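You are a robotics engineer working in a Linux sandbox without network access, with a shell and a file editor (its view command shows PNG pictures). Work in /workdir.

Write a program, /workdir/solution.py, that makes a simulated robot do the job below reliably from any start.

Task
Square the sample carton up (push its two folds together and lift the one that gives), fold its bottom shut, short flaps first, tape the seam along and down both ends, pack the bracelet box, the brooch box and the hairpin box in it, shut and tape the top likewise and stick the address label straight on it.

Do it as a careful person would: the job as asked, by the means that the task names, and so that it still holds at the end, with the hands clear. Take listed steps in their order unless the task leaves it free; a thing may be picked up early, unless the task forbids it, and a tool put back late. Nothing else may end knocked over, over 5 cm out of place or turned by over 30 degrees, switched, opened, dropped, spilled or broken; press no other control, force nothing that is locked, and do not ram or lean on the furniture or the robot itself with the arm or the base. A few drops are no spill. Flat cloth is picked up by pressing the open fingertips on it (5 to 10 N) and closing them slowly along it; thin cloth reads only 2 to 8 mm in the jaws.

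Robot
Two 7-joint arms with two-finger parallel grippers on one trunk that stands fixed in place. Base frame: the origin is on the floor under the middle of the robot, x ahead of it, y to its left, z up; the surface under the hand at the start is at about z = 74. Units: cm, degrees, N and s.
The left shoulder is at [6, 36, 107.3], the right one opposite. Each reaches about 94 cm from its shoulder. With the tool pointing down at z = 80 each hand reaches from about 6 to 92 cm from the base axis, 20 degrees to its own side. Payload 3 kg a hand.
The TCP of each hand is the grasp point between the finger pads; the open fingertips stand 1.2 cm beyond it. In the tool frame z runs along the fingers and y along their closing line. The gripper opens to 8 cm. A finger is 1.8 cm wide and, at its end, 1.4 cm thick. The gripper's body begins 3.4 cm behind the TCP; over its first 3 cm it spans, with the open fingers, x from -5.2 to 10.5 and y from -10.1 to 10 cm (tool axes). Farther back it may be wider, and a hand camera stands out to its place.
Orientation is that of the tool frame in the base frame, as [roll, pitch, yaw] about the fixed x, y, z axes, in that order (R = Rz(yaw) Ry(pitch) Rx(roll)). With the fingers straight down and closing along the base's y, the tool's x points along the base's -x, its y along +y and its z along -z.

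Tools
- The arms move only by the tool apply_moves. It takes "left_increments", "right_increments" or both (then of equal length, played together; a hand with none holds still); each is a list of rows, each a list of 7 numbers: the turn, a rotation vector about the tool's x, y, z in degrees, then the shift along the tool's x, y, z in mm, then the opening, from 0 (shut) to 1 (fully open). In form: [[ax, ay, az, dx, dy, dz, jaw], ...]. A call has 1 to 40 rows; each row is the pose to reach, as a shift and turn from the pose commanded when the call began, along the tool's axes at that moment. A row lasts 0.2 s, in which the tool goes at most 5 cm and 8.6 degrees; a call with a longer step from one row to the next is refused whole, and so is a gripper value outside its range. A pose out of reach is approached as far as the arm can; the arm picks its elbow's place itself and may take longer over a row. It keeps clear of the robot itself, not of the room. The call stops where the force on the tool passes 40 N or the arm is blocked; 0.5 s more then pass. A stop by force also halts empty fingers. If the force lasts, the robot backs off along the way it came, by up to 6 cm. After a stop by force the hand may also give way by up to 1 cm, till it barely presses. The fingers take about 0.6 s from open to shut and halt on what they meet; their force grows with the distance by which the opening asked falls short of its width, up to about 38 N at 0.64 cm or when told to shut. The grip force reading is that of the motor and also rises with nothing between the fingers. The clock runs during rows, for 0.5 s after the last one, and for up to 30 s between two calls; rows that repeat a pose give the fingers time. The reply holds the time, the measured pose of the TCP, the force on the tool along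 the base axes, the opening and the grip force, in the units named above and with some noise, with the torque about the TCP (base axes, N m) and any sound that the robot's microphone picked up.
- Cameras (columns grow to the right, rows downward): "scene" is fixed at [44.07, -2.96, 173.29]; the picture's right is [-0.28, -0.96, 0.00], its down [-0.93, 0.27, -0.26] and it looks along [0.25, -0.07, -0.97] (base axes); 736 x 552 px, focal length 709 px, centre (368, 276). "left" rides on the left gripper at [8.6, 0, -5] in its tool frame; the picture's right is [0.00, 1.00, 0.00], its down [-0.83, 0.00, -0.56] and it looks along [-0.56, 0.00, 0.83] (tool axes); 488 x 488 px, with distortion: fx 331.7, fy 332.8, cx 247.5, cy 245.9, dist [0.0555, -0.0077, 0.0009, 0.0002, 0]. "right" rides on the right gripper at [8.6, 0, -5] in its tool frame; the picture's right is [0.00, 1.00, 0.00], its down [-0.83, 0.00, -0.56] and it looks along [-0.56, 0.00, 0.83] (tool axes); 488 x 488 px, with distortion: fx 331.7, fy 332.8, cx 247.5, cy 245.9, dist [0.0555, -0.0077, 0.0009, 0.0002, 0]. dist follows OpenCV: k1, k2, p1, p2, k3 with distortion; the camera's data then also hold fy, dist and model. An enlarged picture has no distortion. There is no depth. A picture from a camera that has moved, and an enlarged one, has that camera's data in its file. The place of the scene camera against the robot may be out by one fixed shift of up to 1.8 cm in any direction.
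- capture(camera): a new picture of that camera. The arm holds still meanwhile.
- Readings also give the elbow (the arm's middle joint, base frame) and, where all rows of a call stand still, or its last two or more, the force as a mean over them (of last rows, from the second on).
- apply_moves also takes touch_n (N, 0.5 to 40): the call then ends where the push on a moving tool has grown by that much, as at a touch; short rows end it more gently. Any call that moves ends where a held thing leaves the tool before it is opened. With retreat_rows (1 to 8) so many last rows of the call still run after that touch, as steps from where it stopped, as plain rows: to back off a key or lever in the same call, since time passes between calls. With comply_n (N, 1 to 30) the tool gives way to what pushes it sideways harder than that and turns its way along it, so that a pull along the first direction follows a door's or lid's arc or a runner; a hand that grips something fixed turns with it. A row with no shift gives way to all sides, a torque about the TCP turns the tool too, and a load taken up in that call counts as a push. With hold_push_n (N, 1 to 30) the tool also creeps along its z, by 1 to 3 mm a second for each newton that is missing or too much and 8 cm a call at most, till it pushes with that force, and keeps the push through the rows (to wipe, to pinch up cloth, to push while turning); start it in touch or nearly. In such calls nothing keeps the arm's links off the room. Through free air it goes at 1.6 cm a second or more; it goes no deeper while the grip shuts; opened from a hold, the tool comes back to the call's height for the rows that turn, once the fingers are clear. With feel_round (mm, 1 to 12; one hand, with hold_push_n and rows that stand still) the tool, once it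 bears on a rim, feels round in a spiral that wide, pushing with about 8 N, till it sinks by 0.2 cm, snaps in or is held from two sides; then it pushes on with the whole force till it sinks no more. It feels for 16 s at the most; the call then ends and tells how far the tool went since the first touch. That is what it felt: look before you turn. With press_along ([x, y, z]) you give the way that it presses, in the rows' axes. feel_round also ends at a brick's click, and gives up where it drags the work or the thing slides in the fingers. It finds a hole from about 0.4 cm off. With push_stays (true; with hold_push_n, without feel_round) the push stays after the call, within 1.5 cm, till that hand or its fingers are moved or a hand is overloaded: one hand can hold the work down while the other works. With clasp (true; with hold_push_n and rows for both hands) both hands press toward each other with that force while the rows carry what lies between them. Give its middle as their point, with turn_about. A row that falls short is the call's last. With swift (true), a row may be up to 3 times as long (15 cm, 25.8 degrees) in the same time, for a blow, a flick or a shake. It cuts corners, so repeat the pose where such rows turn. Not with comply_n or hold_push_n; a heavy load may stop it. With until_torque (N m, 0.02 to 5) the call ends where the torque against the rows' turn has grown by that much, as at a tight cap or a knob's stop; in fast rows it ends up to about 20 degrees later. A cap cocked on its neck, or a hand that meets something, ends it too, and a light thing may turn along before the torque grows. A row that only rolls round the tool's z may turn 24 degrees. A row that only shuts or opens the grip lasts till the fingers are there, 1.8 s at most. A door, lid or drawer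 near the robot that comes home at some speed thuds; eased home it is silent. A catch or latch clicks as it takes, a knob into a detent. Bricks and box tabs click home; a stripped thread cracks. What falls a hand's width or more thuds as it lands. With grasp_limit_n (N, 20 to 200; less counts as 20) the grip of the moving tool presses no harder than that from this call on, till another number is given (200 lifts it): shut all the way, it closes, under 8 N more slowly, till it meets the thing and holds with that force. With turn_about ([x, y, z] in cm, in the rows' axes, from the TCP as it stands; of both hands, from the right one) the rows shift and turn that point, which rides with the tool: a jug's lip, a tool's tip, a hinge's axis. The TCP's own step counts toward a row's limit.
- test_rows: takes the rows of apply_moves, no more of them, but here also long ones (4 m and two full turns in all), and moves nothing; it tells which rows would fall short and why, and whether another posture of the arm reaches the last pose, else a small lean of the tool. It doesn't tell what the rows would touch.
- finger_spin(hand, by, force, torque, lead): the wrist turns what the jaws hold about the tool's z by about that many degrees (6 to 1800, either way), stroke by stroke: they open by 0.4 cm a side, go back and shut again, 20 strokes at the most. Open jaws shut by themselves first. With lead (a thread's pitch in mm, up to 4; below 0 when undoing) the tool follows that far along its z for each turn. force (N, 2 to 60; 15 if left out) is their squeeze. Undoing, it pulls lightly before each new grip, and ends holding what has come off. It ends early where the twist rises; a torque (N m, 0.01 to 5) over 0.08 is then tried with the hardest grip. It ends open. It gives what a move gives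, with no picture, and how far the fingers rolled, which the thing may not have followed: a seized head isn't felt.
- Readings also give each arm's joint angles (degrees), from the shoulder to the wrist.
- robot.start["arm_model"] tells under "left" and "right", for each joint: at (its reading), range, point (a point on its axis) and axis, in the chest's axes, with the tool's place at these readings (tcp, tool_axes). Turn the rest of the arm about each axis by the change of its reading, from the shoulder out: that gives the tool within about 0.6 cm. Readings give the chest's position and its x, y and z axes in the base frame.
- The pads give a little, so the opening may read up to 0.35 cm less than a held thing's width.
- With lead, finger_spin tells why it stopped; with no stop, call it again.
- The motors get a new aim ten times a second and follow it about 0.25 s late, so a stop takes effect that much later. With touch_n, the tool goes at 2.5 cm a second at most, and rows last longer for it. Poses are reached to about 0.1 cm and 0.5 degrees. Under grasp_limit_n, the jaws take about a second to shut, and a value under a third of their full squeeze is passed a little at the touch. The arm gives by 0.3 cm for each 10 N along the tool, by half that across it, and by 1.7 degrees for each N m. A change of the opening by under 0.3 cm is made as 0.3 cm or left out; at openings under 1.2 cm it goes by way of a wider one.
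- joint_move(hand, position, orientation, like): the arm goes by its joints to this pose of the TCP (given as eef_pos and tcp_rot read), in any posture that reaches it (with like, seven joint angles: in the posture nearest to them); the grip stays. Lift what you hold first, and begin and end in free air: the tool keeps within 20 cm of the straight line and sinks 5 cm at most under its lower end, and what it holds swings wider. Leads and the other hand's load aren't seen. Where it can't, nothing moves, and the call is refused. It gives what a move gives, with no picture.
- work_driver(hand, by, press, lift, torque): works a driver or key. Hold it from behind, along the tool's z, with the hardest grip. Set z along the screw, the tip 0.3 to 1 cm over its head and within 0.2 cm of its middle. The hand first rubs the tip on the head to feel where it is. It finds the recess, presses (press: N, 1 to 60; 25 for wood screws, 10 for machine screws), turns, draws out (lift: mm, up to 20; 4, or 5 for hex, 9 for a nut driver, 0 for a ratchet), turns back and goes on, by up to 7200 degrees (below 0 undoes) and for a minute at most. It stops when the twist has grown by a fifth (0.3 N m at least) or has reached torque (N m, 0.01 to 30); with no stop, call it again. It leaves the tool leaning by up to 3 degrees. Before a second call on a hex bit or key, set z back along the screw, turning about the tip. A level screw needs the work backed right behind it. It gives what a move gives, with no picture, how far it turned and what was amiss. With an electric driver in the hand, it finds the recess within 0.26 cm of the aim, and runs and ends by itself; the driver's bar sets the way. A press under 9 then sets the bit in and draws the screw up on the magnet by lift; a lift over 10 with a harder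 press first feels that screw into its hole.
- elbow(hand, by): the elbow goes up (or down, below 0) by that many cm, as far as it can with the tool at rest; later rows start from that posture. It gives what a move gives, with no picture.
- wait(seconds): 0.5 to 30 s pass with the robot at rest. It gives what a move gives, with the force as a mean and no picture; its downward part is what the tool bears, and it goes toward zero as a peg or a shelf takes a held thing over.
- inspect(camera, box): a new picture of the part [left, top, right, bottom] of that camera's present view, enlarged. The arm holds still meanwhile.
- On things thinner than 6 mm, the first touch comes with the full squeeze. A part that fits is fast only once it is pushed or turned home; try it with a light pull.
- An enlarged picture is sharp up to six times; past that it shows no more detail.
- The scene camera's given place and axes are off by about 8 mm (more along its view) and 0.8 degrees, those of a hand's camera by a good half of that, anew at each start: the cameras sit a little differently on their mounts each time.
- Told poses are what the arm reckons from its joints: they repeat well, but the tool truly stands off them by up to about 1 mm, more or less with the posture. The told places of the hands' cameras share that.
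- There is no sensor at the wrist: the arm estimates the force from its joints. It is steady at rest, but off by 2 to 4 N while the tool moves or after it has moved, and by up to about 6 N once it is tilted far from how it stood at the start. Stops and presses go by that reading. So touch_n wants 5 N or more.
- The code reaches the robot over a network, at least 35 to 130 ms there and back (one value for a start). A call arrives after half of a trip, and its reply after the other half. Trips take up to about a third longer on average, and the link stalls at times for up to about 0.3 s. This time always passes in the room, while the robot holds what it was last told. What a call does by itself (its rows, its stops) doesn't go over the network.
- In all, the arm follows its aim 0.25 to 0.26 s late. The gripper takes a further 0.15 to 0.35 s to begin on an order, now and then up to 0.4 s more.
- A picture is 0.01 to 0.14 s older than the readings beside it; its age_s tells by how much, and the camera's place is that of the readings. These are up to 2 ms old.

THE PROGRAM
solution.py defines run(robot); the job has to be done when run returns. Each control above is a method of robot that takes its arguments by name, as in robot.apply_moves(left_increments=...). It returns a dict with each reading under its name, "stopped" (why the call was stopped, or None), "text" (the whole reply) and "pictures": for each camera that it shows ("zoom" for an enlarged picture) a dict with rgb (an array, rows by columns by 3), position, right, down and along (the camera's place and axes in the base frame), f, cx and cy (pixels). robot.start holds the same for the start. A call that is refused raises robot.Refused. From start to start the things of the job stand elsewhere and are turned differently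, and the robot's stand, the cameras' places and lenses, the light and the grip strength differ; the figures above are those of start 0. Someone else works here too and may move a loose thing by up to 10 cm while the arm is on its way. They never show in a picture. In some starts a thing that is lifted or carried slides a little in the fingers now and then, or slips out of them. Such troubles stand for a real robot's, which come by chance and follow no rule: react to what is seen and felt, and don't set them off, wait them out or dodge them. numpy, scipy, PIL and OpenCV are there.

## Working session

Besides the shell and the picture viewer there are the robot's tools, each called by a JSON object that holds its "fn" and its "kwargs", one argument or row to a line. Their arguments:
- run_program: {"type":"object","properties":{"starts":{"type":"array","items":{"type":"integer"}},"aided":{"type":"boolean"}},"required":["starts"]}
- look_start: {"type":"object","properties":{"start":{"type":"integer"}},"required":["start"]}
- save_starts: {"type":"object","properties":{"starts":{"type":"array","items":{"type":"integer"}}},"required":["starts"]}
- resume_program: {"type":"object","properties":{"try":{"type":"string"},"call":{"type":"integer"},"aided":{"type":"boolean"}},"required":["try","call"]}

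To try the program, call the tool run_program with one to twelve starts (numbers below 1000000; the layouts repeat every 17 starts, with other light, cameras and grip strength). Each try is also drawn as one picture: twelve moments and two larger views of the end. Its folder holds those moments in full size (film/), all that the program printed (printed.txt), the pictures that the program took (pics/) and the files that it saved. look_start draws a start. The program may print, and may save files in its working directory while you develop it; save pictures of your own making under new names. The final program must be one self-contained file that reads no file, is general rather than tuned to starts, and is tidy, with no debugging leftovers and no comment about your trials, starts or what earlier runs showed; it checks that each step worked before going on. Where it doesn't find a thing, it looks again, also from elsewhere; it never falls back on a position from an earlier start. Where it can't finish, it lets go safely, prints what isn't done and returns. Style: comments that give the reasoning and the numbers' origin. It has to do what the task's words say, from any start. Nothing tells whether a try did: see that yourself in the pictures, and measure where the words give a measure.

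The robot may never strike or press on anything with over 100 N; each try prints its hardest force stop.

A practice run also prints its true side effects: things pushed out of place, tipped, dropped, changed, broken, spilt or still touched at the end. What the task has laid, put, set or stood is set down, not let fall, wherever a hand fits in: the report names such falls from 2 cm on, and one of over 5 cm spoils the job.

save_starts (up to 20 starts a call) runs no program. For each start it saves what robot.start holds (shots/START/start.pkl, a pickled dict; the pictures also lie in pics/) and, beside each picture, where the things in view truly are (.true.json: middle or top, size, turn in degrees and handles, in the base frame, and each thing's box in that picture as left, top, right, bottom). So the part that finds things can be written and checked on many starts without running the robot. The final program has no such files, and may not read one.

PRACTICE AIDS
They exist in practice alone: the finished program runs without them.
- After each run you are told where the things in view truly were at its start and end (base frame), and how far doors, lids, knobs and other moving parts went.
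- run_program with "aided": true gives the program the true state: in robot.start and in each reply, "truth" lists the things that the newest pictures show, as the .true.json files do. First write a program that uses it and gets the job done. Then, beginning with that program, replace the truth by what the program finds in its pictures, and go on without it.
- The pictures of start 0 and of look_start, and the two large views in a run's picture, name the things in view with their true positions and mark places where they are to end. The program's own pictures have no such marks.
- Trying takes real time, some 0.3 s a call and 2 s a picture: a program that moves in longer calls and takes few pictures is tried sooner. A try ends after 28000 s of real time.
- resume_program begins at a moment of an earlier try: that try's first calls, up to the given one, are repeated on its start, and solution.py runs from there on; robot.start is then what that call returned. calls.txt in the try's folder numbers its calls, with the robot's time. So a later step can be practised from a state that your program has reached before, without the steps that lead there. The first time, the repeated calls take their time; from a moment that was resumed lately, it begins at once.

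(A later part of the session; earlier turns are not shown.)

```bash
cd /workdir && python3 -c "import dev" && cp prog.py solution.py && awk 'length>120' solution.py | wc -l && python3 -m py_compile solution.py && md5sum solution.py && cp -r src view/src_127 && sed -n 1085,1200p solution.py && df -h /workdir | tail -1
```

```text
0
9a3fe09dfded1f30d182ea8d2ef04496  solution.py
        return self.accept('the gun in the hand', found, 0.3)[0]


# ---------------------------------------------------------------- the job

class Job:
    """The steps. Each looks before it touches and checks what it has done."""

    # With the seam at this heading the right hand can draw the gun along it while the left holds the flaps.
    SEAM = -60
    # With its elbow turned in, the left arm's wrist stays clear of its limits while it pushes on the left end wall.
    ELBOW_IN = [80, 17, -70, 110, 53, 94, -129]
    # The boxes in their order: the TCP's place in the carton along a and n, its height, the camera's heading from a.
    PACKING = {'brooch': (1.9, -2.0, 80.8, 194), 'hairpin': (-2.9, 2.4, 80.8, 10), 'bracelet': (0, 1.25, 81.0, -90)}

    def __init__(self, robot):
        self.arms = Arms(robot)
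        self.eyes = Eyes(self.arms)
        self.troubles = Snag, robot.Refused
        self.carton = self.gun = self.gun_home = self.label = self.leaflet = None
        self.next_carton = None     # what the step in hand is about to make of the carton
        self.boxes = {}             # those on the table
        self.packed = []
        self.creased, self.taped = set(), set()     # the carton's stages in which that has been done
        self.tape_gaps = {}         # for each of them, once it has been checked
        self.labelled = False
        self.put_down = None        # how to be rid of what a hand holds
        self.flat_place = self.work_place = None
        self.tries = collections.Counter()
        self.random = np.random.default_rng(0)

    def pick(self, options, merit):
        """One of the options with the most merit. Chance decides among near equals, so that a second try differs."""
        return max(options, key=lambda option: merit(option) + 0.2 * self.random.random())

    # ------------------------------------------------------------ looking round

    def look_round(self, setbacks):
        """Three views from each hand.

        After a setback they come from other places, and three more cover the carton's top and the table's ends.
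        """
        arms, views = self.arms, []
        shift, turn = ((0, 0), (4, 25), (-4, -20))[setbacks % 3]
        stations = [(50, 36, 114, 0, 16), (60, 46, 110, 90, 0), (66, 30, 108, 155, 0)]
        if setbacks:
            stations = [(55, 22, 122, 90, 0), (50, 42, 114, -100 - turn, 0), (68, 38, 112, -45 - turn, 10)] + stations
        arms.rise(110, *HANDS)
        for x, y, z, yaw, lean in stations:
            # Mirrored about y = -19, the middle of the things' usual spread.
            arms.hop({hand: Pose(vec(x + shift, -19 + side * y, z), tool(X, lean, -direction(-side * (yaw + turn))),
                                 OPEN) for hand, side in (('right', -1), ('left', 1))}, 108)
            views += self.eyes.look(*HANDS)
        return views

    def take_stock(self, setbacks):
        """Find all the things afresh."""
        eyes, views = self.eyes, self.look_round(setbacks)
        if not eyes.table:
            eyes.calibrate(views)
        eyes.find_table(views)
        self.gun = (eyes.fallen_gun if setbacks else eyes.gun)(views)
        try:
            self.label, self.leaflet = eyes.label(views), eyes.leaflet(views)
        except Snag:
            # Later on the carton may hide them. The label is looked at again before it is taken.
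            if not self.label:
                raise
        self.find_carton(views)
        if self.boxes and self.carton.stage == 'upright':
            self.note_packed(self.view_carton())      # a box that has slipped may have fallen into it
        find_box = eyes.fallen_box if setbacks else eyes.box
        self.boxes = {name: find_box(name, views) for name in BOXES if name not in self.packed}
        if self.carton.stage == 'lying':
            # The flat carton and the right hand beside it need 25.5 cm from the gun; farther right than
            # y = -26 the left hand would not reach. The standing carton keeps 8 cm to the left of that.
            y = max(self.gun.place(GUN.strokes()[0])[:, 1].max() + 25.5, -26)
            self.flat_place, self.work_place = vec(57, y, 0), vec(55, np.clip(y + 8, -15, -10), 0)

    def find_carton(self, views):
        """Of the states that the carton may be in, take the one that fits best."""
        eyes = self.eyes
        searches = [functools.partial(search, views, k, () if k.stage in self.taped else k.loose, 120)
                    for k in (self.carton, self.next_carton) if k for search in (eyes.carton, eyes.stray_carton)]
        if not self.taped:
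            searches += [functools.partial(eyes.lying_carton, views, skew) for skew in (2, 20)[:1 + len(searches)]]
        k = self.carton = eyes.likeliest('the carton', views, Carton.shape, searches)
        self.next_carton = None
        if all(side in k.loose and k.flaps[side] > 91 for side in SHORT_FLAPS):
            self.creased.add(k.stage)

    def view_carton(self, *loose, hands=HANDS, apart=13):
        """Look at the carton from beyond its ends and measure its place and the angles named as loose."""
        k = self.carton
        z = max(104, k.height + 16)
        goals = {'right': Pose(k.c + apart * k.a + z * Z, upright(k.a), OPEN),
                 'left': Pose(k.c - apart * k.a + z * Z, upright(-k.a), OPEN)}
        self.arms.hop({hand: goal for hand, goal in goals.items() if hand in hands}, z)
        views = self.eyes.look(*hands)
        self.carton, self.next_carton = self.eyes.carton(views, k, loose), None
        return views

    # ------------------------------------------------------------ gift boxes

    def fixtures(self):
        """The feeder with the label's overhang, and the leaflet's front."""
        return [(self.label @ lying_at((1.3, 0, -FEEDER[2] / 2), 0), FEEDER + 2.6 * X),
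                (self.leaflet @ PANEL @ lying_at(-5 * Z, 0), (28.2, 42, 10))]

    def open_carton_block(self, c, heading):
        """The upright carton with its long flaps spread."""
        return (lying_at(c + (TABLE + 8.7) * Z, heading), vec(LONG + 1, WIDE + 2 * FLAP + 1, 17.4))

    def work_blocks(self):
        """The room near the table that the carton, the hands and the gun will sweep."""
        blocks = [patch(self.work_place, self.SEAM, 24, 32), patch(self.work_place, self.SEAM, 50, 8)]
/dev/vda        252G  6.1G   76G   8% /
```

{"fn": "run_program", "kwargs": {
  "starts": [181,182,183,184,185,186,187,188,189,190,191,192]
}}

```text
start 181: the program ran to its end; ended at 978 s after 423 calls; force stops 0; side effects: none; picture: runs/127_start181/film.png
truly, at the start (base frame, cm): sample carton middle [76.6, -21.5, 74.2], turned -99.0 degrees; bracelet box middle [74.1, -0.4, 75.6], turned -32.0 degrees; sample carton inside top [72.4, -20.9, 81.8], turned -99.0 degrees; brooch box middle [62.7, -3.1, 75.8], turned 94.0 degrees; hairpin box middle [73.9, 14.4, 75.5], turned -169.0 degrees; address label middle [88.4, 9.3, 81.5], turned -98.0 degrees; sample carton back bottom flap middle [65.8, -35.1, 75.1], turned to 0.0 degrees (shut 90.0, open 0.0); sample carton right bottom flap middle [65.6, -38.6, 74.4], turned to -0.0 degrees (shut 90.0, open 0.0); sample carton back wall middle [74.3, -36.4, 75.1], turned to 178.0 degrees (shut 90.0, open 0.0); sample carton front bottom flap middle [68.0, -20.2, 74.2], turned to 0.0 degrees (shut 90.0, open 0.0); sample carton left bottom flap middle [69.0, -16.8, 74.8], turned to 0.0 degrees (shut 90.0, open 0.0); label feeder middle [91.0, 8.9, 77.7], turned -98.0 degrees; sample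 carton left wall middle [77.1, -18.1, 74.8], turned to 2.0 degrees (shut 90.0, open 0.0); sample carton back top flap middle [82.8, -37.7, 75.1], turned to 0.0 degrees (shut 90.0, open 0.0)
truly, at the end (base frame, cm): sample carton middle [60.9, -10.8, 79.0], turned -59.0 degrees; address label middle [57.7, -13.0, 84.0], turned -149.0 degrees; sample carton right top flap middle [58.3, -21.5, 83.1], turned to 94.3 degrees (shut 90.0, open 0.0); sample carton back top flap middle [51.4, -17.4, 83.8], turned to 90.3 degrees (shut 90.0, open 0.0); sample carton right wall middle [60.4, -24.6, 79.0], turned to 87.4 degrees (shut 90.0, open 0.0); sample carton back wall middle [48.2, -19.4, 79.0], turned to 92.6 degrees (shut 90.0, open 0.0); sample carton front top flap middle [57.7, -12.8, 83.8], turned to 90.5 degrees (shut 90.0, open 0.0); sample carton left top flap middle [50.8, -8.7, 83.0], turned to 96.4 degrees (shut 90.0, open 0.0)
truly, parts that move: sample carton back bottom flap turns from 90 (shut) to 0 (open) degrees: 0 at the start, -7.4 to 90.6 on the way, 90 at the end; sample carton right bottom flap turns from 90 (shut) to 0 (open) degrees: -0 at the start, -0.2 to 156.3 on the way, 89.9 at the end; sample carton back wall turns from 90 (shut) to 0 (open) degrees: 178 at the start, 73 to 178 on the way, 92.6 at the end; sample carton front bottom flap turns from 90 (shut) to 0 (open) degrees: 0 at the start, -0.3 to 90.6 on the way, 90 at the end; sample carton left bottom flap turns from 90 (shut) to 0 (open) degrees: 0 at the start, 0 to 147.3 on the way, 89.7 at the end; sample carton left wall turns from 90 (shut) to 0 (open) degrees: 2 at the start, 2 to 107 on the way, 87.4 at the end; sample carton back top flap turns from 90 (shut) to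 0 (open) degrees: 0 at the start, -148.5 to 90.5 on the way, 90.3 at the end; sample carton right wall turns from 90 (shut) to 0 (open) degrees: 2 at the start, 2 to 107 on the way, 87.4 at the end
The carton is packed, taped and labelled.

start 182: the program ran to its end; ended at 1992 s after 830 calls; force stops 0; side effects: none; picture: runs/127_start182/film.png
truly, at the start (base frame, cm): sample carton middle [63.1, -24.3, 74.2], turned -62.0 degrees; bracelet box middle [67.3, -3.8, 75.6], turned -69.0 degrees; sample carton inside top [59.4, -26.3, 81.8], turned -62.0 degrees; brooch box middle [59.4, 14.4, 75.8], turned -2.0 degrees; hairpin box middle [71.6, 16.2, 75.5], turned -143.0 degrees; address label middle [88.0, 6.0, 81.5], turned -62.0 degrees; sample carton left bottom flap middle [54.2, -25.1, 74.8], turned to 0.0 degrees (shut 90.0, open 0.0); sample carton front bottom flap middle [55.5, -28.4, 74.2], turned to 0.0 degrees (shut 90.0, open 0.0); sample carton back bottom flap middle [62.6, -41.6, 75.1], turned to 0.0 degrees (shut 90.0, open 0.0); sample carton left wall middle [61.4, -21.2, 74.8], turned to 2.0 degrees (shut 90.0, open 0.0); sample carton back wall middle [70.2, -37.5, 75.1], turned to 178.0 degrees (shut 90.0, open 0.0); sample carton left top flap middle [68.7, -17.3, 74.8], turned to 0.0 degrees (shut 90.0, open 0.0); sample carton front top flap middle [70.7, -20.2, 74.2], turned to 0.0 degrees (shut 90.0, open 0.0); sample carton back top flap middle [77.8, -33.4, 75.1], turned to 0.0 degrees (shut 90.0, open 0.0); label feeder middle [90.3, 7.2, 77.7], turned -62.0 degrees; blue tape gun middle [76.6, -56.6, 76.9], turned 18.0 degrees
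truly, at the end (base frame, cm): sample carton middle [61.1, -10.3, 79.0], turned -60.0 degrees; bracelet box middle [54.4, -14.3, 79.7], turned -59.0 degrees; brooch box middle [52.9, -16.2, 76.4], turned 45.0 degrees; hairpin box middle [56.2, -11.7, 76.1], turned -141.0 degrees; address label middle [88.0, 6.0, 81.5], turned -62.0 degrees; sample carton back top flap middle [44.9, -20.4, 84.7], turned to -76.4 degrees (shut 90.0, open 0.0); sample carton right top flap middle [58.2, -21.0, 82.4], turned to 105.2 degrees (shut 90.0, open 0.0); sample carton right wall middle [60.2, -24.1, 79.0], turned to 87.6 degrees (shut 90.0, open 0.0); sample carton back wall middle [48.1, -18.6, 79.0], turned to 92.4 degrees (shut 90.0, open 0.0); sample carton right bottom flap middle [58.2, -20.9, 74.6], turned to 89.7 degrees (shut 90.0, open 0.0); sample carton back bottom flap middle [51.4, -16.7, 74.2], turned to 89.9 degrees (shut 90.0, open 0.0); sample carton left top flap middle [51.0, -8.0, 83.8], turned to 83.6 degrees (shut 90.0, open 0.0)
truly, parts that move: sample carton left bottom flap turns from 90 (shut) to 0 (open) degrees: 0 at the start, 0 to 147.8 on the way, 89.7 at the end; sample carton front bottom flap turns from 90 (shut) to 0 (open) degrees: 0 at the start, -0.4 to 90.6 on the way, 89.9 at the end; sample carton back bottom flap turns from 90 (shut) to 0 (open) degrees: 0 at the start, -7.3 to 90.6 on the way, 89.9 at the end; sample carton left wall turns from 90 (shut) to 0 (open) degrees: 2 at the start, 2 to 106.1 on the way, 87.6 at the end; sample carton back wall turns from 90 (shut) to 0 (open) degrees: 178 at the start, 73.9 to 178 on the way, 92.4 at the end; sample carton left top flap turns from 90 (shut) to 0 (open) degrees: 0 at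 the start, -0.9 to 138 on the way, 83.6 at the end; sample carton front top flap turns from 90 (shut) to 0 (open) degrees: 0 at the start, -139.1 to 1.9 on the way, -71.4 at the end; sample carton back top flap turns from 90 (shut) to 0 (open) degrees: 0 at the start, -147.8 to 2.1 on the way, -76.4 at the end
Setback: a short flap has sprung back
Setback: a short flap has sprung back
Setback: a short flap has sprung back
Setback: a short flap has sprung back
Setback: a short flap has sprung back
Setback: a short flap has sprung back
Setback: a short flap has sprung back
Setback: a short flap has sprung back
Setback: a short flap has sprung back
Setback: a short flap has sprung back
Setback: a short flap has sprung back
Setback: a short flap has sprung back
Not done: shutting and taping the top, sticking the label on.

start 183: the program ran to its end; ended at 1040 s after 450 calls; force stops 0; side effects: none; picture: runs/127_start183/film.png
truly, at the start (base frame, cm): bracelet box middle [59.8, -7.0, 75.6], turned -177.0 degrees; sample carton inside top [75.7, -24.3, 81.8], turned -157.0 degrees; brooch box middle [45.8, 0.4, 75.8], turned -57.0 degrees; hairpin box middle [83.0, 20.6, 75.5], turned 166.0 degrees; address label middle [78.4, 3.5, 81.5], turned -96.0 degrees; sample carton right bottom flap middle [57.1, -27.8, 74.4], turned to -0.0 degrees (shut 90.0, open 0.0); sample carton back bottom flap middle [60.2, -26.1, 75.1], turned to 0.0 degrees (shut 90.0, open 0.0); sample carton right wall middle [60.3, -35.4, 74.4], turned to 2.0 degrees (shut 90.0, open 0.0); sample carton back wall middle [63.5, -34.0, 75.1], turned to 178.0 degrees (shut 90.0, open 0.0); sample carton right top flap middle [63.6, -43.0, 74.4], turned to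 -0.0 degrees (shut 90.0, open 0.0); sample carton back top flap middle [66.9, -42.0, 75.1], turned to 0.0 degrees (shut 90.0, open 0.0); sample carton front bottom flap middle [73.9, -20.2, 74.2], turned to 0.0 degrees (shut 90.0, open 0.0); sample carton left bottom flap middle [77.3, -19.2, 74.8], turned to 0.0 degrees (shut 90.0, open 0.0); sample carton left wall middle [80.6, -26.7, 74.8], turned to 2.0 degrees (shut 90.0, open 0.0); label feeder middle [81.0, 3.2, 77.7], turned -96.0 degrees; sample carton front top flap middle [80.7, -36.1, 74.2], turned to 0.0 degrees (shut 90.0, open 0.0)
truly, at the end (base frame, cm): sample carton middle [60.8, -10.6, 79.0], turned -57.0 degrees; address label middle [57.7, -12.9, 84.0], turned -148.0 degrees; sample carton right top flap middle [58.4, -21.3, 82.9], turned to 98.1 degrees (shut 90.0, open 0.0); sample carton back top flap middle [51.4, -17.4, 83.8], turned to 90.4 degrees (shut 90.0, open 0.0); sample carton right wall middle [60.5, -24.4, 79.0], turned to 87.4 degrees (shut 90.0, open 0.0); sample carton back wall middle [48.2, -19.4, 79.0], turned to 92.6 degrees (shut 90.0, open 0.0); sample carton front top flap middle [57.6, -12.6, 83.8], turned to 90.4 degrees (shut 90.0, open 0.0); sample carton left top flap middle [50.7, -8.7, 83.2], turned to 93.6 degrees (shut 90.0, open 0.0)
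truly, parts that move: sample carton right bottom flap turns from 90 (shut) to 0 (open) degrees: -0 at the start, -0 to 165.9 on the way, 89.9 at the end; sample carton back bottom flap turns from 90 (shut) to 0 (open) degrees: 0 at the start, -7.2 to 90.5 on the way, 90 at the end; sample carton right wall turns from 90 (shut) to 0 (open) degrees: 2 at the start, 2 to 107.6 on the way, 87.4 at the end; sample carton back wall turns from 90 (shut) to 0 (open) degrees: 178 at the start, 72.4 to 178 on the way, 92.6 at the end; sample carton right top flap turns from 90 (shut) to 0 (open) degrees: -0 at the start, -0 to 161.6 on the way, 98.1 at the end; sample carton back top flap turns from 90 (shut) to 0 (open) degrees: 0 at the start, -150.2 to 90.6 on the way, 90.4 at the end; sample carton front bottom flap turns from 90 (shut) to 0 (open) degrees: 0 at the start, -0.4 to 90.3 on the way, 90 at the end; sample carton left bottom flap turns from 90 (shut) to 0 (open) degrees: 0 at the start, 0 to 140.7 on the way, 89.7 at the end
The carton is packed, taped and labelled.

start 184: the program ran to its end; ended at 923 s after 401 calls; force stops 0; side effects: none; picture: runs/127_start184/film.png
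truly, at the start (base frame, cm): sample carton middle [60.2, -18.6, 74.2], turned -101.0 degrees; bracelet box middle [52.6, 10.9, 75.6], turned -41.0 degrees; sample carton inside top [56.1, -17.9, 81.8], turned -101.0 degrees; brooch box middle [64.7, -0.6, 75.8], turned 37.0 degrees; hairpin box middle [59.0, 26.7, 75.5], turned 178.0 degrees; address label middle [80.5, 9.7, 81.5], turned -108.0 degrees; sample carton front bottom flap middle [51.8, -17.0, 74.2], turned to 0.0 degrees (shut 90.0, open 0.0); sample carton back bottom flap middle [49.0, -31.8, 75.1], turned to 0.0 degrees (shut 90.0, open 0.0); sample carton left bottom flap middle [52.8, -13.7, 74.8], turned to 0.0 degrees (shut 90.0, open 0.0); sample carton back wall middle [57.5, -33.4, 75.1], turned to 178.0 degrees (shut 90.0, open 0.0); sample carton left wall middle [60.9, -15.2, 74.8], turned to 2.0 degrees (shut 90.0, open 0.0); sample carton front top flap middle [68.7, -20.2, 74.2], turned to 0.0 degrees (shut 90.0, open 0.0); sample carton back top flap middle [65.9, -35.0, 75.1], turned to 0.0 degrees (shut 90.0, open 0.0); sample carton left top flap middle [69.0, -16.7, 74.8], turned to 0.0 degrees (shut 90.0, open 0.0); label feeder middle [82.9, 8.9, 77.7], turned -108.0 degrees
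truly, at the end (base frame, cm): sample carton middle [60.6, -10.5, 79.0], turned -59.0 degrees; address label middle [57.5, -12.6, 84.0], turned -149.0 degrees; sample carton right top flap middle [57.9, -21.2, 83.1], turned to 95.0 degrees (shut 90.0, open 0.0); sample carton back top flap middle [51.1, -17.1, 83.8], turned to 90.4 degrees (shut 90.0, open 0.0); sample carton right wall middle [60.0, -24.3, 79.0], turned to 87.4 degrees (shut 90.0, open 0.0); blue tape gun middle [63.2, -55.5, 76.9], turned 8.0 degrees; sample carton back wall middle [47.8, -19.0, 79.0], turned to 92.6 degrees (shut 90.0, open 0.0); sample carton front top flap middle [57.3, -12.5, 83.8], turned to 90.4 degrees (shut 90.0, open 0.0); sample carton left top flap middle [50.5, -8.4, 83.1], turned to 95.5 degrees (shut 90.0, open 0.0)
truly, parts that move: sample carton front bottom flap turns from 90 (shut) to 0 (open) degrees: 0 at the start, -0.4 to 90.5 on the way, 90 at the end; sample carton back bottom flap turns from 90 (shut) to 0 (open) degrees: 0 at the start, -7.4 to 90.6 on the way, 90 at the end; sample carton left bottom flap turns from 90 (shut) to 0 (open) degrees: 0 at the start, 0 to 144.2 on the way, 89.7 at the end; sample carton back wall turns from 90 (shut) to 0 (open) degrees: 178 at the start, 72.4 to 178 on the way, 92.6 at the end; sample carton left wall turns from 90 (shut) to 0 (open) degrees: 2 at the start, 2 to 107.6 on the way, 87.4 at the end; sample carton front top flap turns from 90 (shut) to 0 (open) degrees: 0 at the start, -138.9 to 90.5 on the way, 90.4 at the end; sample carton back top flap turns from 90 (shut) to 0 (open) degrees: 0 at the start, -149.5 to 90.5 on the way, 90.4 at the end; sample carton left top flap turns from 90 (shut)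 to 0 (open) degrees: 0 at the start, -1 to 157.4 on the way, 95.5 at the end
The carton is packed, taped and labelled.

start 185: the program ran to its end; ended at 999 s after 441 calls; force stops 0; side effects: none; picture: runs/127_start185/film.png
truly, at the start (base frame, cm): sample carton middle [68.3, -8.3, 74.2], turned -91.0 degrees; bracelet box middle [71.2, 10.9, 75.6], turned -99.0 degrees; sample carton inside top [64.1, -8.2, 81.8], turned -91.0 degrees; brooch box middle [53.4, 9.0, 75.8], turned -12.0 degrees; hairpin box middle [68.7, 27.9, 75.5], turned 110.0 degrees; address label middle [86.0, 8.8, 81.5], turned -74.0 degrees; sample carton back bottom flap middle [59.4, -23.1, 75.1], turned to 0.0 degrees (shut 90.0, open 0.0); sample carton front bottom flap middle [59.7, -8.1, 74.2], turned to 0.0 degrees (shut 90.0, open 0.0); sample carton back wall middle [68.0, -23.3, 75.1], turned to 178.0 degrees (shut 90.0, open 0.0); sample carton left bottom flap middle [60.1, -4.6, 74.8], turned to 0.0 degrees (shut 90.0, open 0.0); sample carton left wall middle [68.3, -4.8, 74.8], turned to 2.0 degrees (shut 90.0, open 0.0); sample carton back top flap middle [76.7, -23.4, 75.1], turned to 0.0 degrees (shut 90.0, open 0.0); sample carton front top flap middle [76.9, -8.4, 74.2], turned to 0.0 degrees (shut 90.0, open 0.0); sample carton left top flap middle [76.6, -4.9, 74.8], turned to 0.0 degrees (shut 90.0, open 0.0)
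truly, at the end (base frame, cm): sample carton middle [57.8, -8.4, 79.0], turned -58.0 degrees; address label middle [54.9, -11.0, 84.0], turned -148.0 degrees; sample carton right top flap middle [55.3, -19.1, 83.1], turned to 95.3 degrees (shut 90.0, open 0.0); sample carton back top flap middle [48.4, -15.1, 83.8], turned to 90.4 degrees (shut 90.0, open 0.0); sample carton right wall middle [57.4, -22.2, 79.0], turned to 87.4 degrees (shut 90.0, open 0.0); sample carton back wall middle [45.2, -17.1, 79.0], turned to 92.6 degrees (shut 90.0, open 0.0); blue tape gun middle [70.6, -53.7, 76.9], turned 25.0 degrees; sample carton front top flap middle [54.6, -10.4, 83.8], turned to 90.4 degrees (shut 90.0, open 0.0)
truly, parts that move: sample carton back bottom flap turns from 90 (shut) to 0 (open) degrees: 0 at the start, -7.5 to 90.6 on the way, 90 at the end; sample carton front bottom flap turns from 90 (shut) to 0 (open) degrees: 0 at the start, -0.2 to 90.5 on the way, 90 at the end; sample carton back wall turns from 90 (shut) to 0 (open) degrees: 178 at the start, 73.1 to 178 on the way, 92.6 at the end; sample carton left bottom flap turns from 90 (shut) to 0 (open) degrees: 0 at the start, 0 to 143.8 on the way, 89.7 at the end; sample carton left wall turns from 90 (shut) to 0 (open) degrees: 2 at the start, 2 to 106.9 on the way, 87.4 at the end; sample carton back top flap turns from 90 (shut) to 0 (open) degrees: 0 at the start, -149.1 to 90.5 on the way, 90.4 at the end; sample carton front top flap turns from 90 (shut) to 0 (open) degrees: 0 at the start, -139.5 to 90.4 on the way, 90.4 at the end; sample carton left top flap turns from 90 (shut) to 0 (open) degrees: 0 at the start, -1 to 154.1 on the way, 93.7 at the end
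The carton is packed, taped and labelled.

start 186: the program ran to its end; ended at 1215 s after 539 calls; force stops 0; side effects: none; picture: runs/127_start186/film.png
truly, at the start (base frame, cm): sample carton middle [69.8, -32.6, 74.2], turned -108.0 degrees; bracelet box middle [57.3, -14.4, 75.6], turned 70.0 degrees; sample carton inside top [65.8, -31.3, 81.8], turned -108.0 degrees; brooch box middle [69.8, -8.7, 75.8], turned -6.0 degrees; hairpin box middle [68.8, 7.2, 75.5], turned 11.0 degrees; address label middle [81.8, -0.3, 81.5], turned -86.0 degrees; sample carton back bottom flap middle [57.0, -44.3, 75.1], turned to 0.0 degrees (shut 90.0, open 0.0); sample carton front bottom flap middle [61.6, -30.0, 74.2], turned to 0.0 degrees (shut 90.0, open 0.0); sample carton back wall middle [65.2, -46.9, 75.1], turned to 178.0 degrees (shut 90.0, open 0.0); sample carton left bottom flap middle [63.0, -26.8, 74.8], turned to 0.0 degrees (shut 90.0, open 0.0); sample carton left wall middle [70.8, -29.3, 74.8], turned to 2.0 degrees (shut 90.0, open 0.0); sample carton back top flap middle [73.5, -49.5, 75.1], turned to 0.0 degrees (shut 90.0, open 0.0); blue tape gun middle [65.2, -65.6, 76.9], turned -21.0 degrees; sample carton front top flap middle [78.0, -35.2, 74.2], turned to 0.0 degrees (shut 90.0, open 0.0); sample carton left top flap middle [78.7, -31.8, 74.8], turned to 0.0 degrees (shut 90.0, open 0.0)
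truly, at the end (base frame, cm): sample carton middle [58.9, -17.2, 79.0], turned -59.0 degrees; address label middle [56.1, -20.0, 84.0], turned -149.0 degrees; sample carton right top flap middle [56.2, -27.9, 82.9], turned to 97.4 degrees (shut 90.0, open 0.0); sample carton back top flap middle [49.4, -23.8, 83.8], turned to 90.4 degrees (shut 90.0, open 0.0); sample carton right wall middle [58.3, -31.1, 79.0], turned to 87.4 degrees (shut 90.0, open 0.0); sample carton back wall middle [46.1, -25.8, 79.0], turned to 92.6 degrees (shut 90.0, open 0.0); sample carton front top flap middle [55.7, -19.2, 83.8], turned to 90.4 degrees (shut 90.0, open 0.0); sample carton left top flap middle [48.8, -15.1, 83.2], turned to 93.6 degrees (shut 90.0, open 0.0); sample carton left wall middle [46.7, -11.9, 79.0], turned to 87.4 degrees (shut 90.0, open 0.0); blue tape gun middle [65.3, -65.7, 76.9], turned -20.0 degrees
truly, parts that move: sample carton back bottom flap turns from 90 (shut) to 0 (open) degrees: 0 at the start, -6.6 to 90.6 on the way, 90 at the end; sample carton front bottom flap turns from 90 (shut) to 0 (open) degrees: 0 at the start, -0.9 to 90.5 on the way, 90 at the end; sample carton back wall turns from 90 (shut) to 0 (open) degrees: 178 at the start, 72.5 to 178 on the way, 92.6 at the end; sample carton left bottom flap turns from 90 (shut) to 0 (open) degrees: 0 at the start, 0 to 142.7 on the way, 89.7 at the end; sample carton left wall turns from 90 (shut) to 0 (open) degrees: 2 at the start, 2 to 107.5 on the way, 87.4 at the end; sample carton back top flap turns from 90 (shut) to 0 (open) degrees: 0 at the start, -149.6 to 90.5 on the way, 90.4 at the end; sample carton front top flap turns from 90 (shut) to 0 (open) degrees: 0 at the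 start, -138.3 to 90.4 on the way, 90.4 at the end; sample carton left top flap turns from 90 (shut) to 0 (open) degrees: 0 at the start, -1 to 153.6 on the way, 93.6 at the end
Setback: stopped in row 17 (right hand): the held thing left the tool; the commanded pose is now the measured one
The carton is packed, taped and labelled.

start 187: the program ran to its end; ended at 1400 s after 612 calls; force stops 0; side effects: none; picture: runs/127_start187/film.png
truly, at the start (base frame, cm): sample carton middle [64.8, -18.4, 74.2], turned -82.0 degrees; bracelet box middle [69.3, 1.3, 75.6], turned -71.0 degrees; sample carton inside top [60.6, -19.0, 81.8], turned -82.0 degrees; brooch box middle [57.4, 5.7, 75.8], turned -169.0 degrees; hairpin box middle [51.8, 20.1, 75.5], turned 26.0 degrees; address label middle [73.2, 19.3, 81.5], turned -100.0 degrees; sample carton back bottom flap middle [58.3, -34.5, 75.1], turned to 0.0 degrees (shut 90.0, open 0.0); sample carton back wall middle [66.8, -33.3, 75.1], turned to 178.0 degrees (shut 90.0, open 0.0); sample carton back top flap middle [75.4, -32.1, 75.1], turned to 0.0 degrees (shut 90.0, open 0.0); sample carton front bottom flap middle [56.2, -19.6, 74.2], turned to 0.0 degrees (shut 90.0, open 0.0); sample carton left bottom flap middle [56.1, -16.1, 74.8], turned to 0.0 degrees (shut 90.0, open 0.0); blue tape gun middle [66.7, -51.7, 76.9], turned -23.0 degrees; sample carton left wall middle [64.3, -14.9, 74.8], turned to 2.0 degrees (shut 90.0, open 0.0); sample carton front top flap middle [73.3, -17.2, 74.2], turned to 0.0 degrees (shut 90.0, open 0.0); sample carton left top flap middle [72.4, -13.8, 74.8], turned to 0.0 degrees (shut 90.0, open 0.0); label feeder middle [75.7, 18.8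, 77.7], turned -100.0 degrees
truly, at the end (base frame, cm): sample carton middle [61.8, -7.9, 79.0], turned -58.0 degrees; address label middle [58.9, -10.2, 84.0], turned -148.0 degrees; sample carton right top flap middle [59.4, -18.6, 82.8], turned to 99.0 degrees (shut 90.0, open 0.0); sample carton back top flap middle [52.4, -14.6, 83.8], turned to 90.5 degrees (shut 90.0, open 0.0); blue tape gun middle [67.0, -51.8, 76.9], turned -23.0 degrees; sample carton right wall middle [61.5, -21.8, 79.0], turned to 87.4 degrees (shut 90.0, open 0.0); sample carton back wall middle [49.2, -16.7, 79.0], turned to 92.6 degrees (shut 90.0, open 0.0); sample carton front top flap middle [58.6, -10.0, 83.8], turned to 90.4 degrees (shut 90.0, open 0.0)
truly, parts that move: sample carton back bottom flap turns from 90 (shut) to 0 (open) degrees: 0 at the start, -6.8 to 90.7 on the way, 90 at the end; sample carton back wall turns from 90 (shut) to 0 (open) degrees: 178 at the start, 72.8 to 178 on the way, 92.6 at the end; sample carton back top flap turns from 90 (shut) to 0 (open) degrees: 0 at the start, -150.6 to 90.6 on the way, 90.5 at the end; sample carton front bottom flap turns from 90 (shut) to 0 (open) degrees: 0 at the start, -0.5 to 90.5 on the way, 90 at the end; sample carton left bottom flap turns from 90 (shut) to 0 (open) degrees: 0 at the start, 0 to 143.6 on the way, 89.7 at the end; sample carton left wall turns from 90 (shut) to 0 (open) degrees: 2 at the start, 2 to 107.2 on the way, 87.4 at the end; sample carton front top flap turns from 90 (shut) to 0 (open) degrees: 0 at the start, -139.3 to 90.4 on the way, 90.4 at the end; sample carton left top flap turns from 90 (shut) to 0 (open) degrees: 0 at the start, -0.9 to 154.6 on the way, 93.5 at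 the end
Setback: stopped in row 5 (right hand): the held thing left the tool; the commanded pose is now the measured one
Setback: stopped in row 3 (right hand): the held thing left the tool; the commanded pose is now the measured one
Setback: stopped in row 3 (right hand): the held thing left the tool; the commanded pose is now the measured one
The carton is packed, taped and labelled.

start 188: the program ran to its end; ended at 1037 s after 462 calls; force stops 0; side effects: none; picture: runs/127_start188/film.png
truly, at the start (base frame, cm): bracelet box middle [63.6, -7.4, 75.6], turned 43.0 degrees; sample carton inside top [56.8, -27.4, 81.8], turned -172.0 degrees; brooch box middle [49.9, 20.5, 75.8], turned -126.0 degrees; hairpin box middle [48.9, 7.1, 75.5], turned 39.0 degrees; address label middle [79.3, 2.9, 81.5], turned -65.0 degrees; sample carton back wall middle [42.5, -33.6, 75.1], turned to 178.0 degrees (shut 90.0, open 0.0); sample carton back top flap middle [43.7, -42.1, 75.1], turned to 0.0 degrees (shut 90.0, open 0.0); sample carton left wall middle [60.8, -31.1, 74.8], turned to 2.0 degrees (shut 90.0, open 0.0); sample carton front top flap middle [58.5, -40.1, 74.2], turned to 0.0 degrees (shut 90.0, open 0.0); sample carton left top flap middle [62.0, -39.3, 74.8], turned to 0.0 degrees (shut 90.0, open 0.0); sample carton back bottom flap middle [41.4, -25.0, 75.1], turned to 0.0 degrees (shut 90.0, open 0.0); sample carton front bottom flap middle [56.2, -23.0, 74.2], turned to 0.0 degrees (shut 90.0, open 0.0); sample carton left bottom flap middle [59.7, -22.9, 74.8], turned to 0.0 degrees (shut 90.0, open 0.0); label feeder middle [81.7, 4.0, 77.7], turned -65.0 degrees; blue tape gun middle [63.8, -63.4, 76.9], turned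 -9.0 degrees; leaflet middle [90.6, -30.2, 87.3], turned -78.0 degrees
truly, at the end (base frame, cm): sample carton middle [51.8, -16.0, 79.0], turned -59.0 degrees; address label middle [48.5, -18.0, 84.0], turned -149.0 degrees; sample carton right top flap middle [49.1, -26.6, 83.1], turned to 94.3 degrees (shut 90.0, open 0.0); sample carton back top flap middle [42.3, -22.5, 83.8], turned to 90.3 degrees (shut 90.0, open 0.0); sample carton right wall middle [51.2, -29.8, 79.0], turned to 87.4 degrees (shut 90.0, open 0.0); sample carton back wall middle [39.0, -24.5, 79.0], turned to 92.6 degrees (shut 90.0, open 0.0); sample carton front top flap middle [48.5, -17.9, 83.8], turned to 90.4 degrees (shut 90.0, open 0.0); sample carton left top flap middle [41.7, -13.8, 83.1], turned to 95.3 degrees (shut 90.0, open 0.0); blue tape gun middle [64.1, -63.4, 76.9], turned -9.0 degrees
truly, parts that move: sample carton back wall turns from 90 (shut) to 0 (open) degrees: 178 at the start, 73 to 178 on the way, 92.6 at the end; sample carton back top flap turns from 90 (shut) to 0 (open) degrees: 0 at the start, -149.1 to 90.4 on the way, 90.3 at the end; sample carton left wall turns from 90 (shut) to 0 (open) degrees: 2 at the start, 2 to 107 on the way, 87.4 at the end; sample carton front top flap turns from 90 (shut) to 0 (open) degrees: 0 at the start, -140.2 to 90.5 on the way, 90.4 at the end; sample carton left top flap turns from 90 (shut) to 0 (open) degrees: 0 at the start, -0.9 to 157 on the way, 95.3 at the end; sample carton back bottom flap turns from 90 (shut) to 0 (open) degrees: 0 at the start, -7.2 to 90.6 on the way, 90 at the end; sample carton front bottom flap turns from 90 (shut) to 0 (open) degrees: 0 at the start, -0.4 to 90.5 on the way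, 90 at the end; sample carton left bottom flap turns from 90 (shut) to 0 (open) degrees: 0 at the start, 0 to 147 on the way, 89.7 at the end
The carton is packed, taped and labelled.

start 189: the program ran to its end; ended at 1298 s after 589 calls; force stops 1, the hardest at 40 N; side effects: none; picture: runs/127_start189/film.png
truly, at the start (base frame, cm): bracelet box middle [69.7, -5.2, 75.6], turned 139.0 degrees; sample carton inside top [70.3, -24.6, 81.8], turned -175.0 degrees; brooch box middle [55.0, -9.6, 75.8], turned 152.0 degrees; hairpin box middle [65.8, 8.3, 75.5], turned 34.0 degrees; address label middle [84.4, -2.2, 81.5], turned -84.0 degrees; sample carton right wall middle [52.2, -30.4, 74.4], turned to 2.0 degrees (shut 90.0, open 0.0); sample carton back wall middle [55.8, -30.1, 75.1], turned to 178.0 degrees (shut 90.0, open 0.0); sample carton right bottom flap middle [51.6, -22.2, 74.4], turned to -0.0 degrees (shut 90.0, open 0.0); sample carton right top flap middle [52.9, -38.6, 74.4], turned to -0.0 degrees (shut 90.0, open 0.0); sample carton back bottom flap middle [55.0, -21.5, 75.1], turned to 0.0 degrees (shut 90.0, open 0.0); sample carton back top flap middle [56.5, -38.7, 75.1], turned to 0.0 degrees (shut 90.0, open 0.0); sample carton front bottom flap middle [70.0, -20.2, 74.2], turned to 0.0 degrees (shut 90.0, open 0.0); sample carton front top flap middle [71.4, -37.4, 74.2], turned to 0.0 degrees (shut 90.0, open 0.0); sample carton left wall middle [74.2, -28.5, 74.8], turned to 2.0 degrees (shut 90.0, open 0.0); sample carton left bottom flap middle [73.5, -20.3, 74.8], turned to 0.0 degrees (shut 90.0, open 0.0); sample carton left top flap middle [74.9, -36.7, 74.8], turned to 0.0 degrees (shut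 90.0, open 0.0)
truly, at the end (base frame, cm): sample carton middle [54.0, -13.1, 79.0], turned -58.0 degrees; address label middle [50.7, -15.2, 84.0], turned -148.0 degrees; sample carton right top flap middle [51.4, -23.7, 83.0], turned to 95.7 degrees (shut 90.0, open 0.0); sample carton back top flap middle [44.5, -19.7, 83.8], turned to 90.4 degrees (shut 90.0, open 0.0); sample carton right wall middle [53.5, -26.9, 79.0], turned to 87.4 degrees (shut 90.0, open 0.0); sample carton back wall middle [41.3, -21.7, 79.0], turned to 92.6 degrees (shut 90.0, open 0.0); sample carton front top flap middle [50.7, -15.1, 83.8], turned to 90.5 degrees (shut 90.0, open 0.0); sample carton left top flap middle [43.9, -11.0, 82.9], turned to 98.1 degrees (shut 90.0, open 0.0); blue tape gun middle [65.7, -68.7, 76.9], turned 15.0 degrees
truly, parts that move: sample carton right wall turns from 90 (shut) to 0 (open) degrees: 2 at the start, 2 to 107.5 on the way, 87.4 at the end; sample carton back wall turns from 90 (shut) to 0 (open) degrees: 178 at the start, 72.5 to 178 on the way, 92.6 at the end; sample carton right bottom flap turns from 90 (shut) to 0 (open) degrees: -0 at the start, -0 to 159.4 on the way, 89.8 at the end; sample carton right top flap turns from 90 (shut) to 0 (open) degrees: -0 at the start, -0 to 157.2 on the way, 95.7 at the end; sample carton back bottom flap turns from 90 (shut) to 0 (open) degrees: 0 at the start, -6.9 to 90.6 on the way, 90 at the end; sample carton back top flap turns from 90 (shut) to 0 (open) degrees: 0 at the start, -149.1 to 90.5 on the way, 90.4 at the end; sample carton front bottom flap turns from 90 (shut) to 0 (open) degrees: 0 at the start, -0.4 to 90.5 on the way, 90 at the end; sample carton front top flap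 turns from 90 (shut) to 0 (open) degrees: 0 at the start, -140.7 to 90.6 on the way, 90.5 at the end
Setback: stopped in row 7 (right hand): the force on the tool passed its limit at 40 N (the readings are from after the stop); the commanded pose is now the measured one
Setback: stopped in row 25 (left hand): the held thing left the tool; the commanded pose is now the measured one
The carton is packed, taped and labelled.

start 190: the program ran to its end; ended at 1275 s after 556 calls; force stops 1, the hardest at 41 N; side effects: none; picture: runs/127_start190/film.png
truly, at the start (base frame, cm): sample carton middle [72.8, -31.5, 74.2], turned -86.0 degrees; bracelet box middle [73.4, -12.1, 75.6], turned -14.0 degrees; sample carton inside top [68.6, -31.8, 81.8], turned -86.0 degrees; brooch box middle [63.6, -8.8, 75.8], turned 126.0 degrees; hairpin box middle [69.7, 8.7, 75.5], turned -90.0 degrees; address label middle [84.8, -0.9, 81.5], turned -92.0 degrees; sample carton front bottom flap middle [64.2, -32.1, 74.2], turned to 0.0 degrees (shut 90.0, open 0.0); sample carton left bottom flap middle [64.3, -28.5, 74.8], turned to 0.0 degrees (shut 90.0, open 0.0); sample carton back bottom flap middle [65.1, -47.0, 75.1], turned to 0.0 degrees (shut 90.0, open 0.0); sample carton right bottom flap middle [65.7, -50.5, 74.4], turned to -0.0 degrees (shut 90.0, open 0.0); sample carton left wall middle [72.5, -28.0, 74.8], turned to 2.0 degrees (shut 90.0, open 0.0); sample carton back wall middle [73.7, -46.5, 75.1], turned to 178.0 degrees (shut 90.0, open 0.0)
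truly, at the end (base frame, cm): sample carton middle [53.6, -10.6, 79.0], turned -64.0 degrees; address label middle [50.3, -12.7, 84.0], turned -153.0 degrees; sample carton right top flap middle [50.0, -21.1, 82.6], turned to 102.5 degrees (shut 90.0, open 0.0); sample carton right wall middle [51.8, -24.4, 79.0], turned to 87.4 degrees (shut 90.0, open 0.0); sample carton back top flap middle [43.6, -16.4, 83.8], turned to 90.6 degrees (shut 90.0, open 0.0); sample carton back wall middle [40.1, -18.1, 79.0], turned to 92.6 degrees (shut 90.0, open 0.0); sample carton front top flap middle [50.2, -12.3, 83.8], turned to 90.7 degrees (shut 90.0, open 0.0)
truly, parts that move: sample carton front bottom flap turns from 90 (shut) to 0 (open) degrees: 0 at the start, -0.3 to 90.5 on the way, 90 at the end; sample carton left bottom flap turns from 90 (shut) to 0 (open) degrees: 0 at the start, 0 to 140.5 on the way, 89.7 at the end; sample carton back bottom flap turns from 90 (shut) to 0 (open) degrees: 0 at the start, -7.4 to 90.6 on the way, 89.9 at the end; sample carton right bottom flap turns from 90 (shut) to 0 (open) degrees: -0 at the start, -0.1 to 168.1 on the way, 89.7 at the end; sample carton left wall turns from 90 (shut) to 0 (open) degrees: 2 at the start, 2 to 107.3 on the way, 87.4 at the end; sample carton back wall turns from 90 (shut) to 0 (open) degrees: 178 at the start, 72.7 to 178 on the way, 92.6 at the end; sample carton right wall turns from 90 (shut) to 0 (open) degrees: 2 at the start, 2 to 107.3 on the way, 87.4 at the end; sample carton right top flap turns from 90 (shut) to 0 (open) degrees: -0 at the start, -0 to 169.6 on the way, 102.5 at the end
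Setback: the gun in the hand is not to be seen
The carton is packed, taped and labelled.

start 191: the program ran to its end; ended at 953 s after 413 calls; force stops 0; side effects: none; picture: runs/127_start191/film.png
truly, at the start (base frame, cm): sample carton middle [66.5, -14.0, 74.2], turned -93.0 degrees; bracelet box middle [68.0, 6.8, 75.6], turned 150.0 degrees; sample carton inside top [62.3, -13.8, 81.8], turned -93.0 degrees; brooch box middle [51.8, 11.8, 75.8], turned -61.0 degrees; hairpin box middle [51.0, 26.4, 75.5], turned 151.0 degrees; address label middle [78.5, 17.6, 81.5], turned -98.0 degrees; sample carton back bottom flap middle [57.1, -28.5, 75.1], turned to 0.0 degrees (shut 90.0, open 0.0); sample carton back wall middle [65.7, -29.0, 75.1], turned to 178.0 degrees (shut 90.0, open 0.0); sample carton front bottom flap middle [57.9, -13.5, 74.2], turned to 0.0 degrees (shut 90.0, open 0.0); sample carton left bottom flap middle [58.5, -10.1, 74.8], turned to 0.0 degrees (shut 90.0, open 0.0); label feeder middle [81.0, 17.2, 77.7], turned -98.0 degrees; sample carton left wall middle [66.7, -10.5, 74.8], turned to 2.0 degrees (shut 90.0, open 0.0); sample carton back top flap middle [74.3, -29.5, 75.1], turned to 0.0 degrees (shut 90.0, open 0.0); sample carton front top flap middle [75.2, -14.5, 74.2], turned to 0.0 degrees (shut 90.0, open 0.0); blue tape gun middle [68.7, -51.2, 76.9], turned 13.0 degrees; sample carton left top flap middle [75.0, -11.0, 74.8], turned to 0.0 degrees (shut 90.0, open 0.0)
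truly, at the end (base frame, cm): sample carton middle [60.6, -6.3, 79.0], turned -58.0 degrees; address label middle [57.9, -8.7, 84.0], turned -149.0 degrees; sample carton right top flap middle [58.0, -17.0, 83.0], turned to 95.9 degrees (shut 90.0, open 0.0); sample carton back top flap middle [51.1, -12.9, 83.8], turned to 90.4 degrees (shut 90.0, open 0.0); blue tape gun middle [68.6, -51.0, 76.9], turned 14.0 degrees; sample carton right wall middle [60.1, -20.1, 79.0], turned to 87.4 degrees (shut 90.0, open 0.0); sample carton back wall middle [47.9, -14.9, 79.0], turned to 92.6 degrees (shut 90.0, open 0.0)
truly, parts that move: sample carton back bottom flap turns from 90 (shut) to 0 (open) degrees: 0 at the start, -6.9 to 90.6 on the way, 90 at the end; sample carton back wall turns from 90 (shut) to 0 (open) degrees: 178 at the start, 73.1 to 178 on the way, 92.6 at the end; sample carton front bottom flap turns from 90 (shut) to 0 (open) degrees: 0 at the start, -0.3 to 90.5 on the way, 90 at the end; sample carton left bottom flap turns from 90 (shut) to 0 (open) degrees: 0 at the start, 0 to 145.5 on the way, 89.7 at the end; sample carton left wall turns from 90 (shut) to 0 (open) degrees: 2 at the start, 2 to 106.9 on the way, 87.4 at the end; sample carton back top flap turns from 90 (shut) to 0 (open) degrees: 0 at the start, -150.1 to 90.5 on the way, 90.4 at the end; sample carton front top flap turns from 90 (shut) to 0 (open) degrees: 0 at the start, -137.9 to 90.4 on the way, 90.4 at the end; sample carton left top flap turns from 90 (shut) to 0 (open) degrees: 0 at the start, -1.2 to 154.4 on the way, 94.1 at the end
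The carton is packed, taped and labelled.

start 192: the program ran to its end; ended at 976 s after 434 calls; force stops 0; side effects: none; picture: runs/127_start192/film.png
truly, at the start (base frame, cm): sample carton middle [62.5, -17.8, 74.2], turned -71.0 degrees; bracelet box middle [71.6, 7.8, 75.6], turned -147.0 degrees; sample carton inside top [58.5, -19.2, 81.8], turned -71.0 degrees; brooch box middle [57.3, 6.3, 75.8], turned -18.0 degrees; hairpin box middle [60.4, 27.7, 75.5], turned -96.0 degrees; address label middle [82.8, 13.3, 81.5], turned -93.0 degrees; sample carton back wall middle [67.4, -31.9, 75.1], turned to 178.0 degrees (shut 90.0, open 0.0); sample carton back bottom flap middle [59.3, -34.8, 75.1], turned to 0.0 degrees (shut 90.0, open 0.0); sample carton back top flap middle [75.6, -29.1, 75.1], turned to 0.0 degrees (shut 90.0, open 0.0); sample carton front bottom flap middle [54.3, -20.6, 74.2], turned to 0.0 degrees (shut 90.0, open 0.0); sample carton left wall middle [61.3, -14.5, 74.8], turned to 2.0 degrees (shut 90.0, open 0.0); sample carton left bottom flap middle [53.5, -17.2, 74.8], turned to 0.0 degrees (shut 90.0, open 0.0); sample carton front top flap middle [70.6, -14.9, 74.2], turned to 0.0 degrees (shut 90.0, open 0.0); sample carton left top flap middle [69.1, -11.8, 74.8], turned to 0.0 degrees (shut 90.0, open 0.0); blue tape gun middle [65.4, -52.8, 76.9], turned -8.0 degrees; leaflet middle [96.2, -24.2, 87.3], turned -94.0 degrees
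truly, at the end (base frame, cm): sample carton middle [61.1, -9.2, 79.0], turned -58.0 degrees; address label middle [58.3, -11.6, 84.0], turned -147.0 degrees; sample carton right top flap middle [58.7, -20.0, 82.9], turned to 98.2 degrees (shut 90.0, open 0.0); sample carton back top flap middle [51.8, -16.0, 83.8], turned to 90.4 degrees (shut 90.0, open 0.0); blue tape gun middle [65.7, -52.7, 76.9], turned -8.0 degrees; sample carton right wall middle [60.9, -23.1, 79.0], turned to 87.4 degrees (shut 90.0, open 0.0); sample carton back wall middle [48.5, -18.0, 79.0], turned to 92.6 degrees (shut 90.0, open 0.0); sample carton front top flap middle [57.9, -11.3, 83.8], turned to 90.4 degrees (shut 90.0, open 0.0)
truly, parts that move: sample carton back wall turns from 90 (shut) to 0 (open) degrees: 178 at the start, 72.1 to 178 on the way, 92.6 at the end; sample carton back bottom flap turns from 90 (shut) to 0 (open) degrees: 0 at the start, -7.2 to 90.5 on the way, 90 at the end; sample carton back top flap turns from 90 (shut) to 0 (open) degrees: 0 at the start, -150.2 to 90.6 on the way, 90.4 at the end; sample carton front bottom flap turns from 90 (shut) to 0 (open) degrees: 0 at the start, -0.5 to 90.4 on the way, 90 at the end; sample carton left wall turns from 90 (shut) to 0 (open) degrees: 2 at the start, 2 to 107.9 on the way, 87.4 at the end; sample carton left bottom flap turns from 90 (shut) to 0 (open) degrees: 0 at the start, 0 to 143 on the way, 89.7 at the end; sample carton front top flap turns from 90 (shut) to 0 (open) degrees: 0 at the start, -138.8 to 90.5 on the way, 90.4 at the end; sample carton left top flap turns from 90 (shut) to 0 (open) degrees: 0 at the start, -0.9 to 152.6 on the way, 93.6 at the end
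The carton is packed, taped and labelled.
```

```bash
cd /workdir && ls runs/127_start182/ runs/127_start182/film runs/127_start182/pics | head -60 && tar czf keep/127_182.tgz runs/127_start182 && tar czf keep/127_190.tgz runs/127_start190 && tar czf keep/127_189.tgz runs/127_start189 && cat tools/ends.py && cat tools/pv.py
```

```text
runs/127_start182/:
calls.txt
film
film.png
pics
printed.txt
solution.py

runs/127_start182/film:
00_0s.png
01_69s.png
02_117s.png
03_193s.png
04_324s.png
05_452s.png
06_692s.png
07_916s.png
08_1131s.png
09_1416s.png
10_1665s.png
11_1992s.png

runs/127_start182/pics:
000_left.json
000_left.png
000_right.json
000_right.png
000_scene.json
000_scene.png
006_left.json
006_left.png
007_right.json
007_right.png
011_left.json
011_left.png
012_right.json
012_right.png
015_left.json
015_left.png
016_right.json
016_right.png
023_left.json
023_left.png
025_left.json
025_left.png
036_left.json
036_left.png
042_left.json
042_left.png
044_left.json
044_left.png
048_left.json
048_left.png
054_left.json
054_left.png
056_left.json
056_left.png
067_left.json
067_left.png
072_right.json
import cv2,numpy as np,glob,sys
ims=[]
for r in sys.argv[1:]:
    for r in sorted(glob.glob(f'/workdir/runs/{r}*')):
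        row=[cv2.resize(cv2.imread(sorted(glob.glob(f'{r}/pics/*{h}.png'))[-1])[90:420,110:400],None,fx=1.3,fy=1.3) for h in('right','left')]
        ims.append(np.hstack(row))
if len(ims)%2 and len(ims)>1: ims.append(ims[0]*0)
cv2.imwrite('/workdir/view/m1.jpg',ims[0] if len(ims)==1 else np.vstack([np.hstack(ims[i:i+2]) for i in range(0,len(ims),2)]))
"""views from an unaided run's pics folder"""
import sys,glob,json,os; sys.path.insert(0,'/workdir')
import dev, prog as P
from prog import *
CAM=Pose(vec(8.6,0,-5),Rotation.from_matrix(np.column_stack([(0,1,0),(-.83,0,-.56),(-.56,0,.83)])).as_matrix())
def files(run): return [f for f in sorted(glob.glob(f'/workdir/runs/{run}/pics/*.png')) if 'scene' not in f and not os.path.basename(f).startswith('000')]
def view(f,eyes,gap=8):
    d=json.load(open(f[:-4]+'.json')); d['rgb']=cv2.imread(f)[...,::-1].copy(); hand=f[:-4].split('_')[-1]
    told=Pose(vec(*d['position']),Rotation.from_matrix(np.column_stack([d[a] for a in('right','down','along')])).as_matrix())
    return View(d,hand,(told@CAM.inverse()).opened(gap),eyes.cameras[hand])
```

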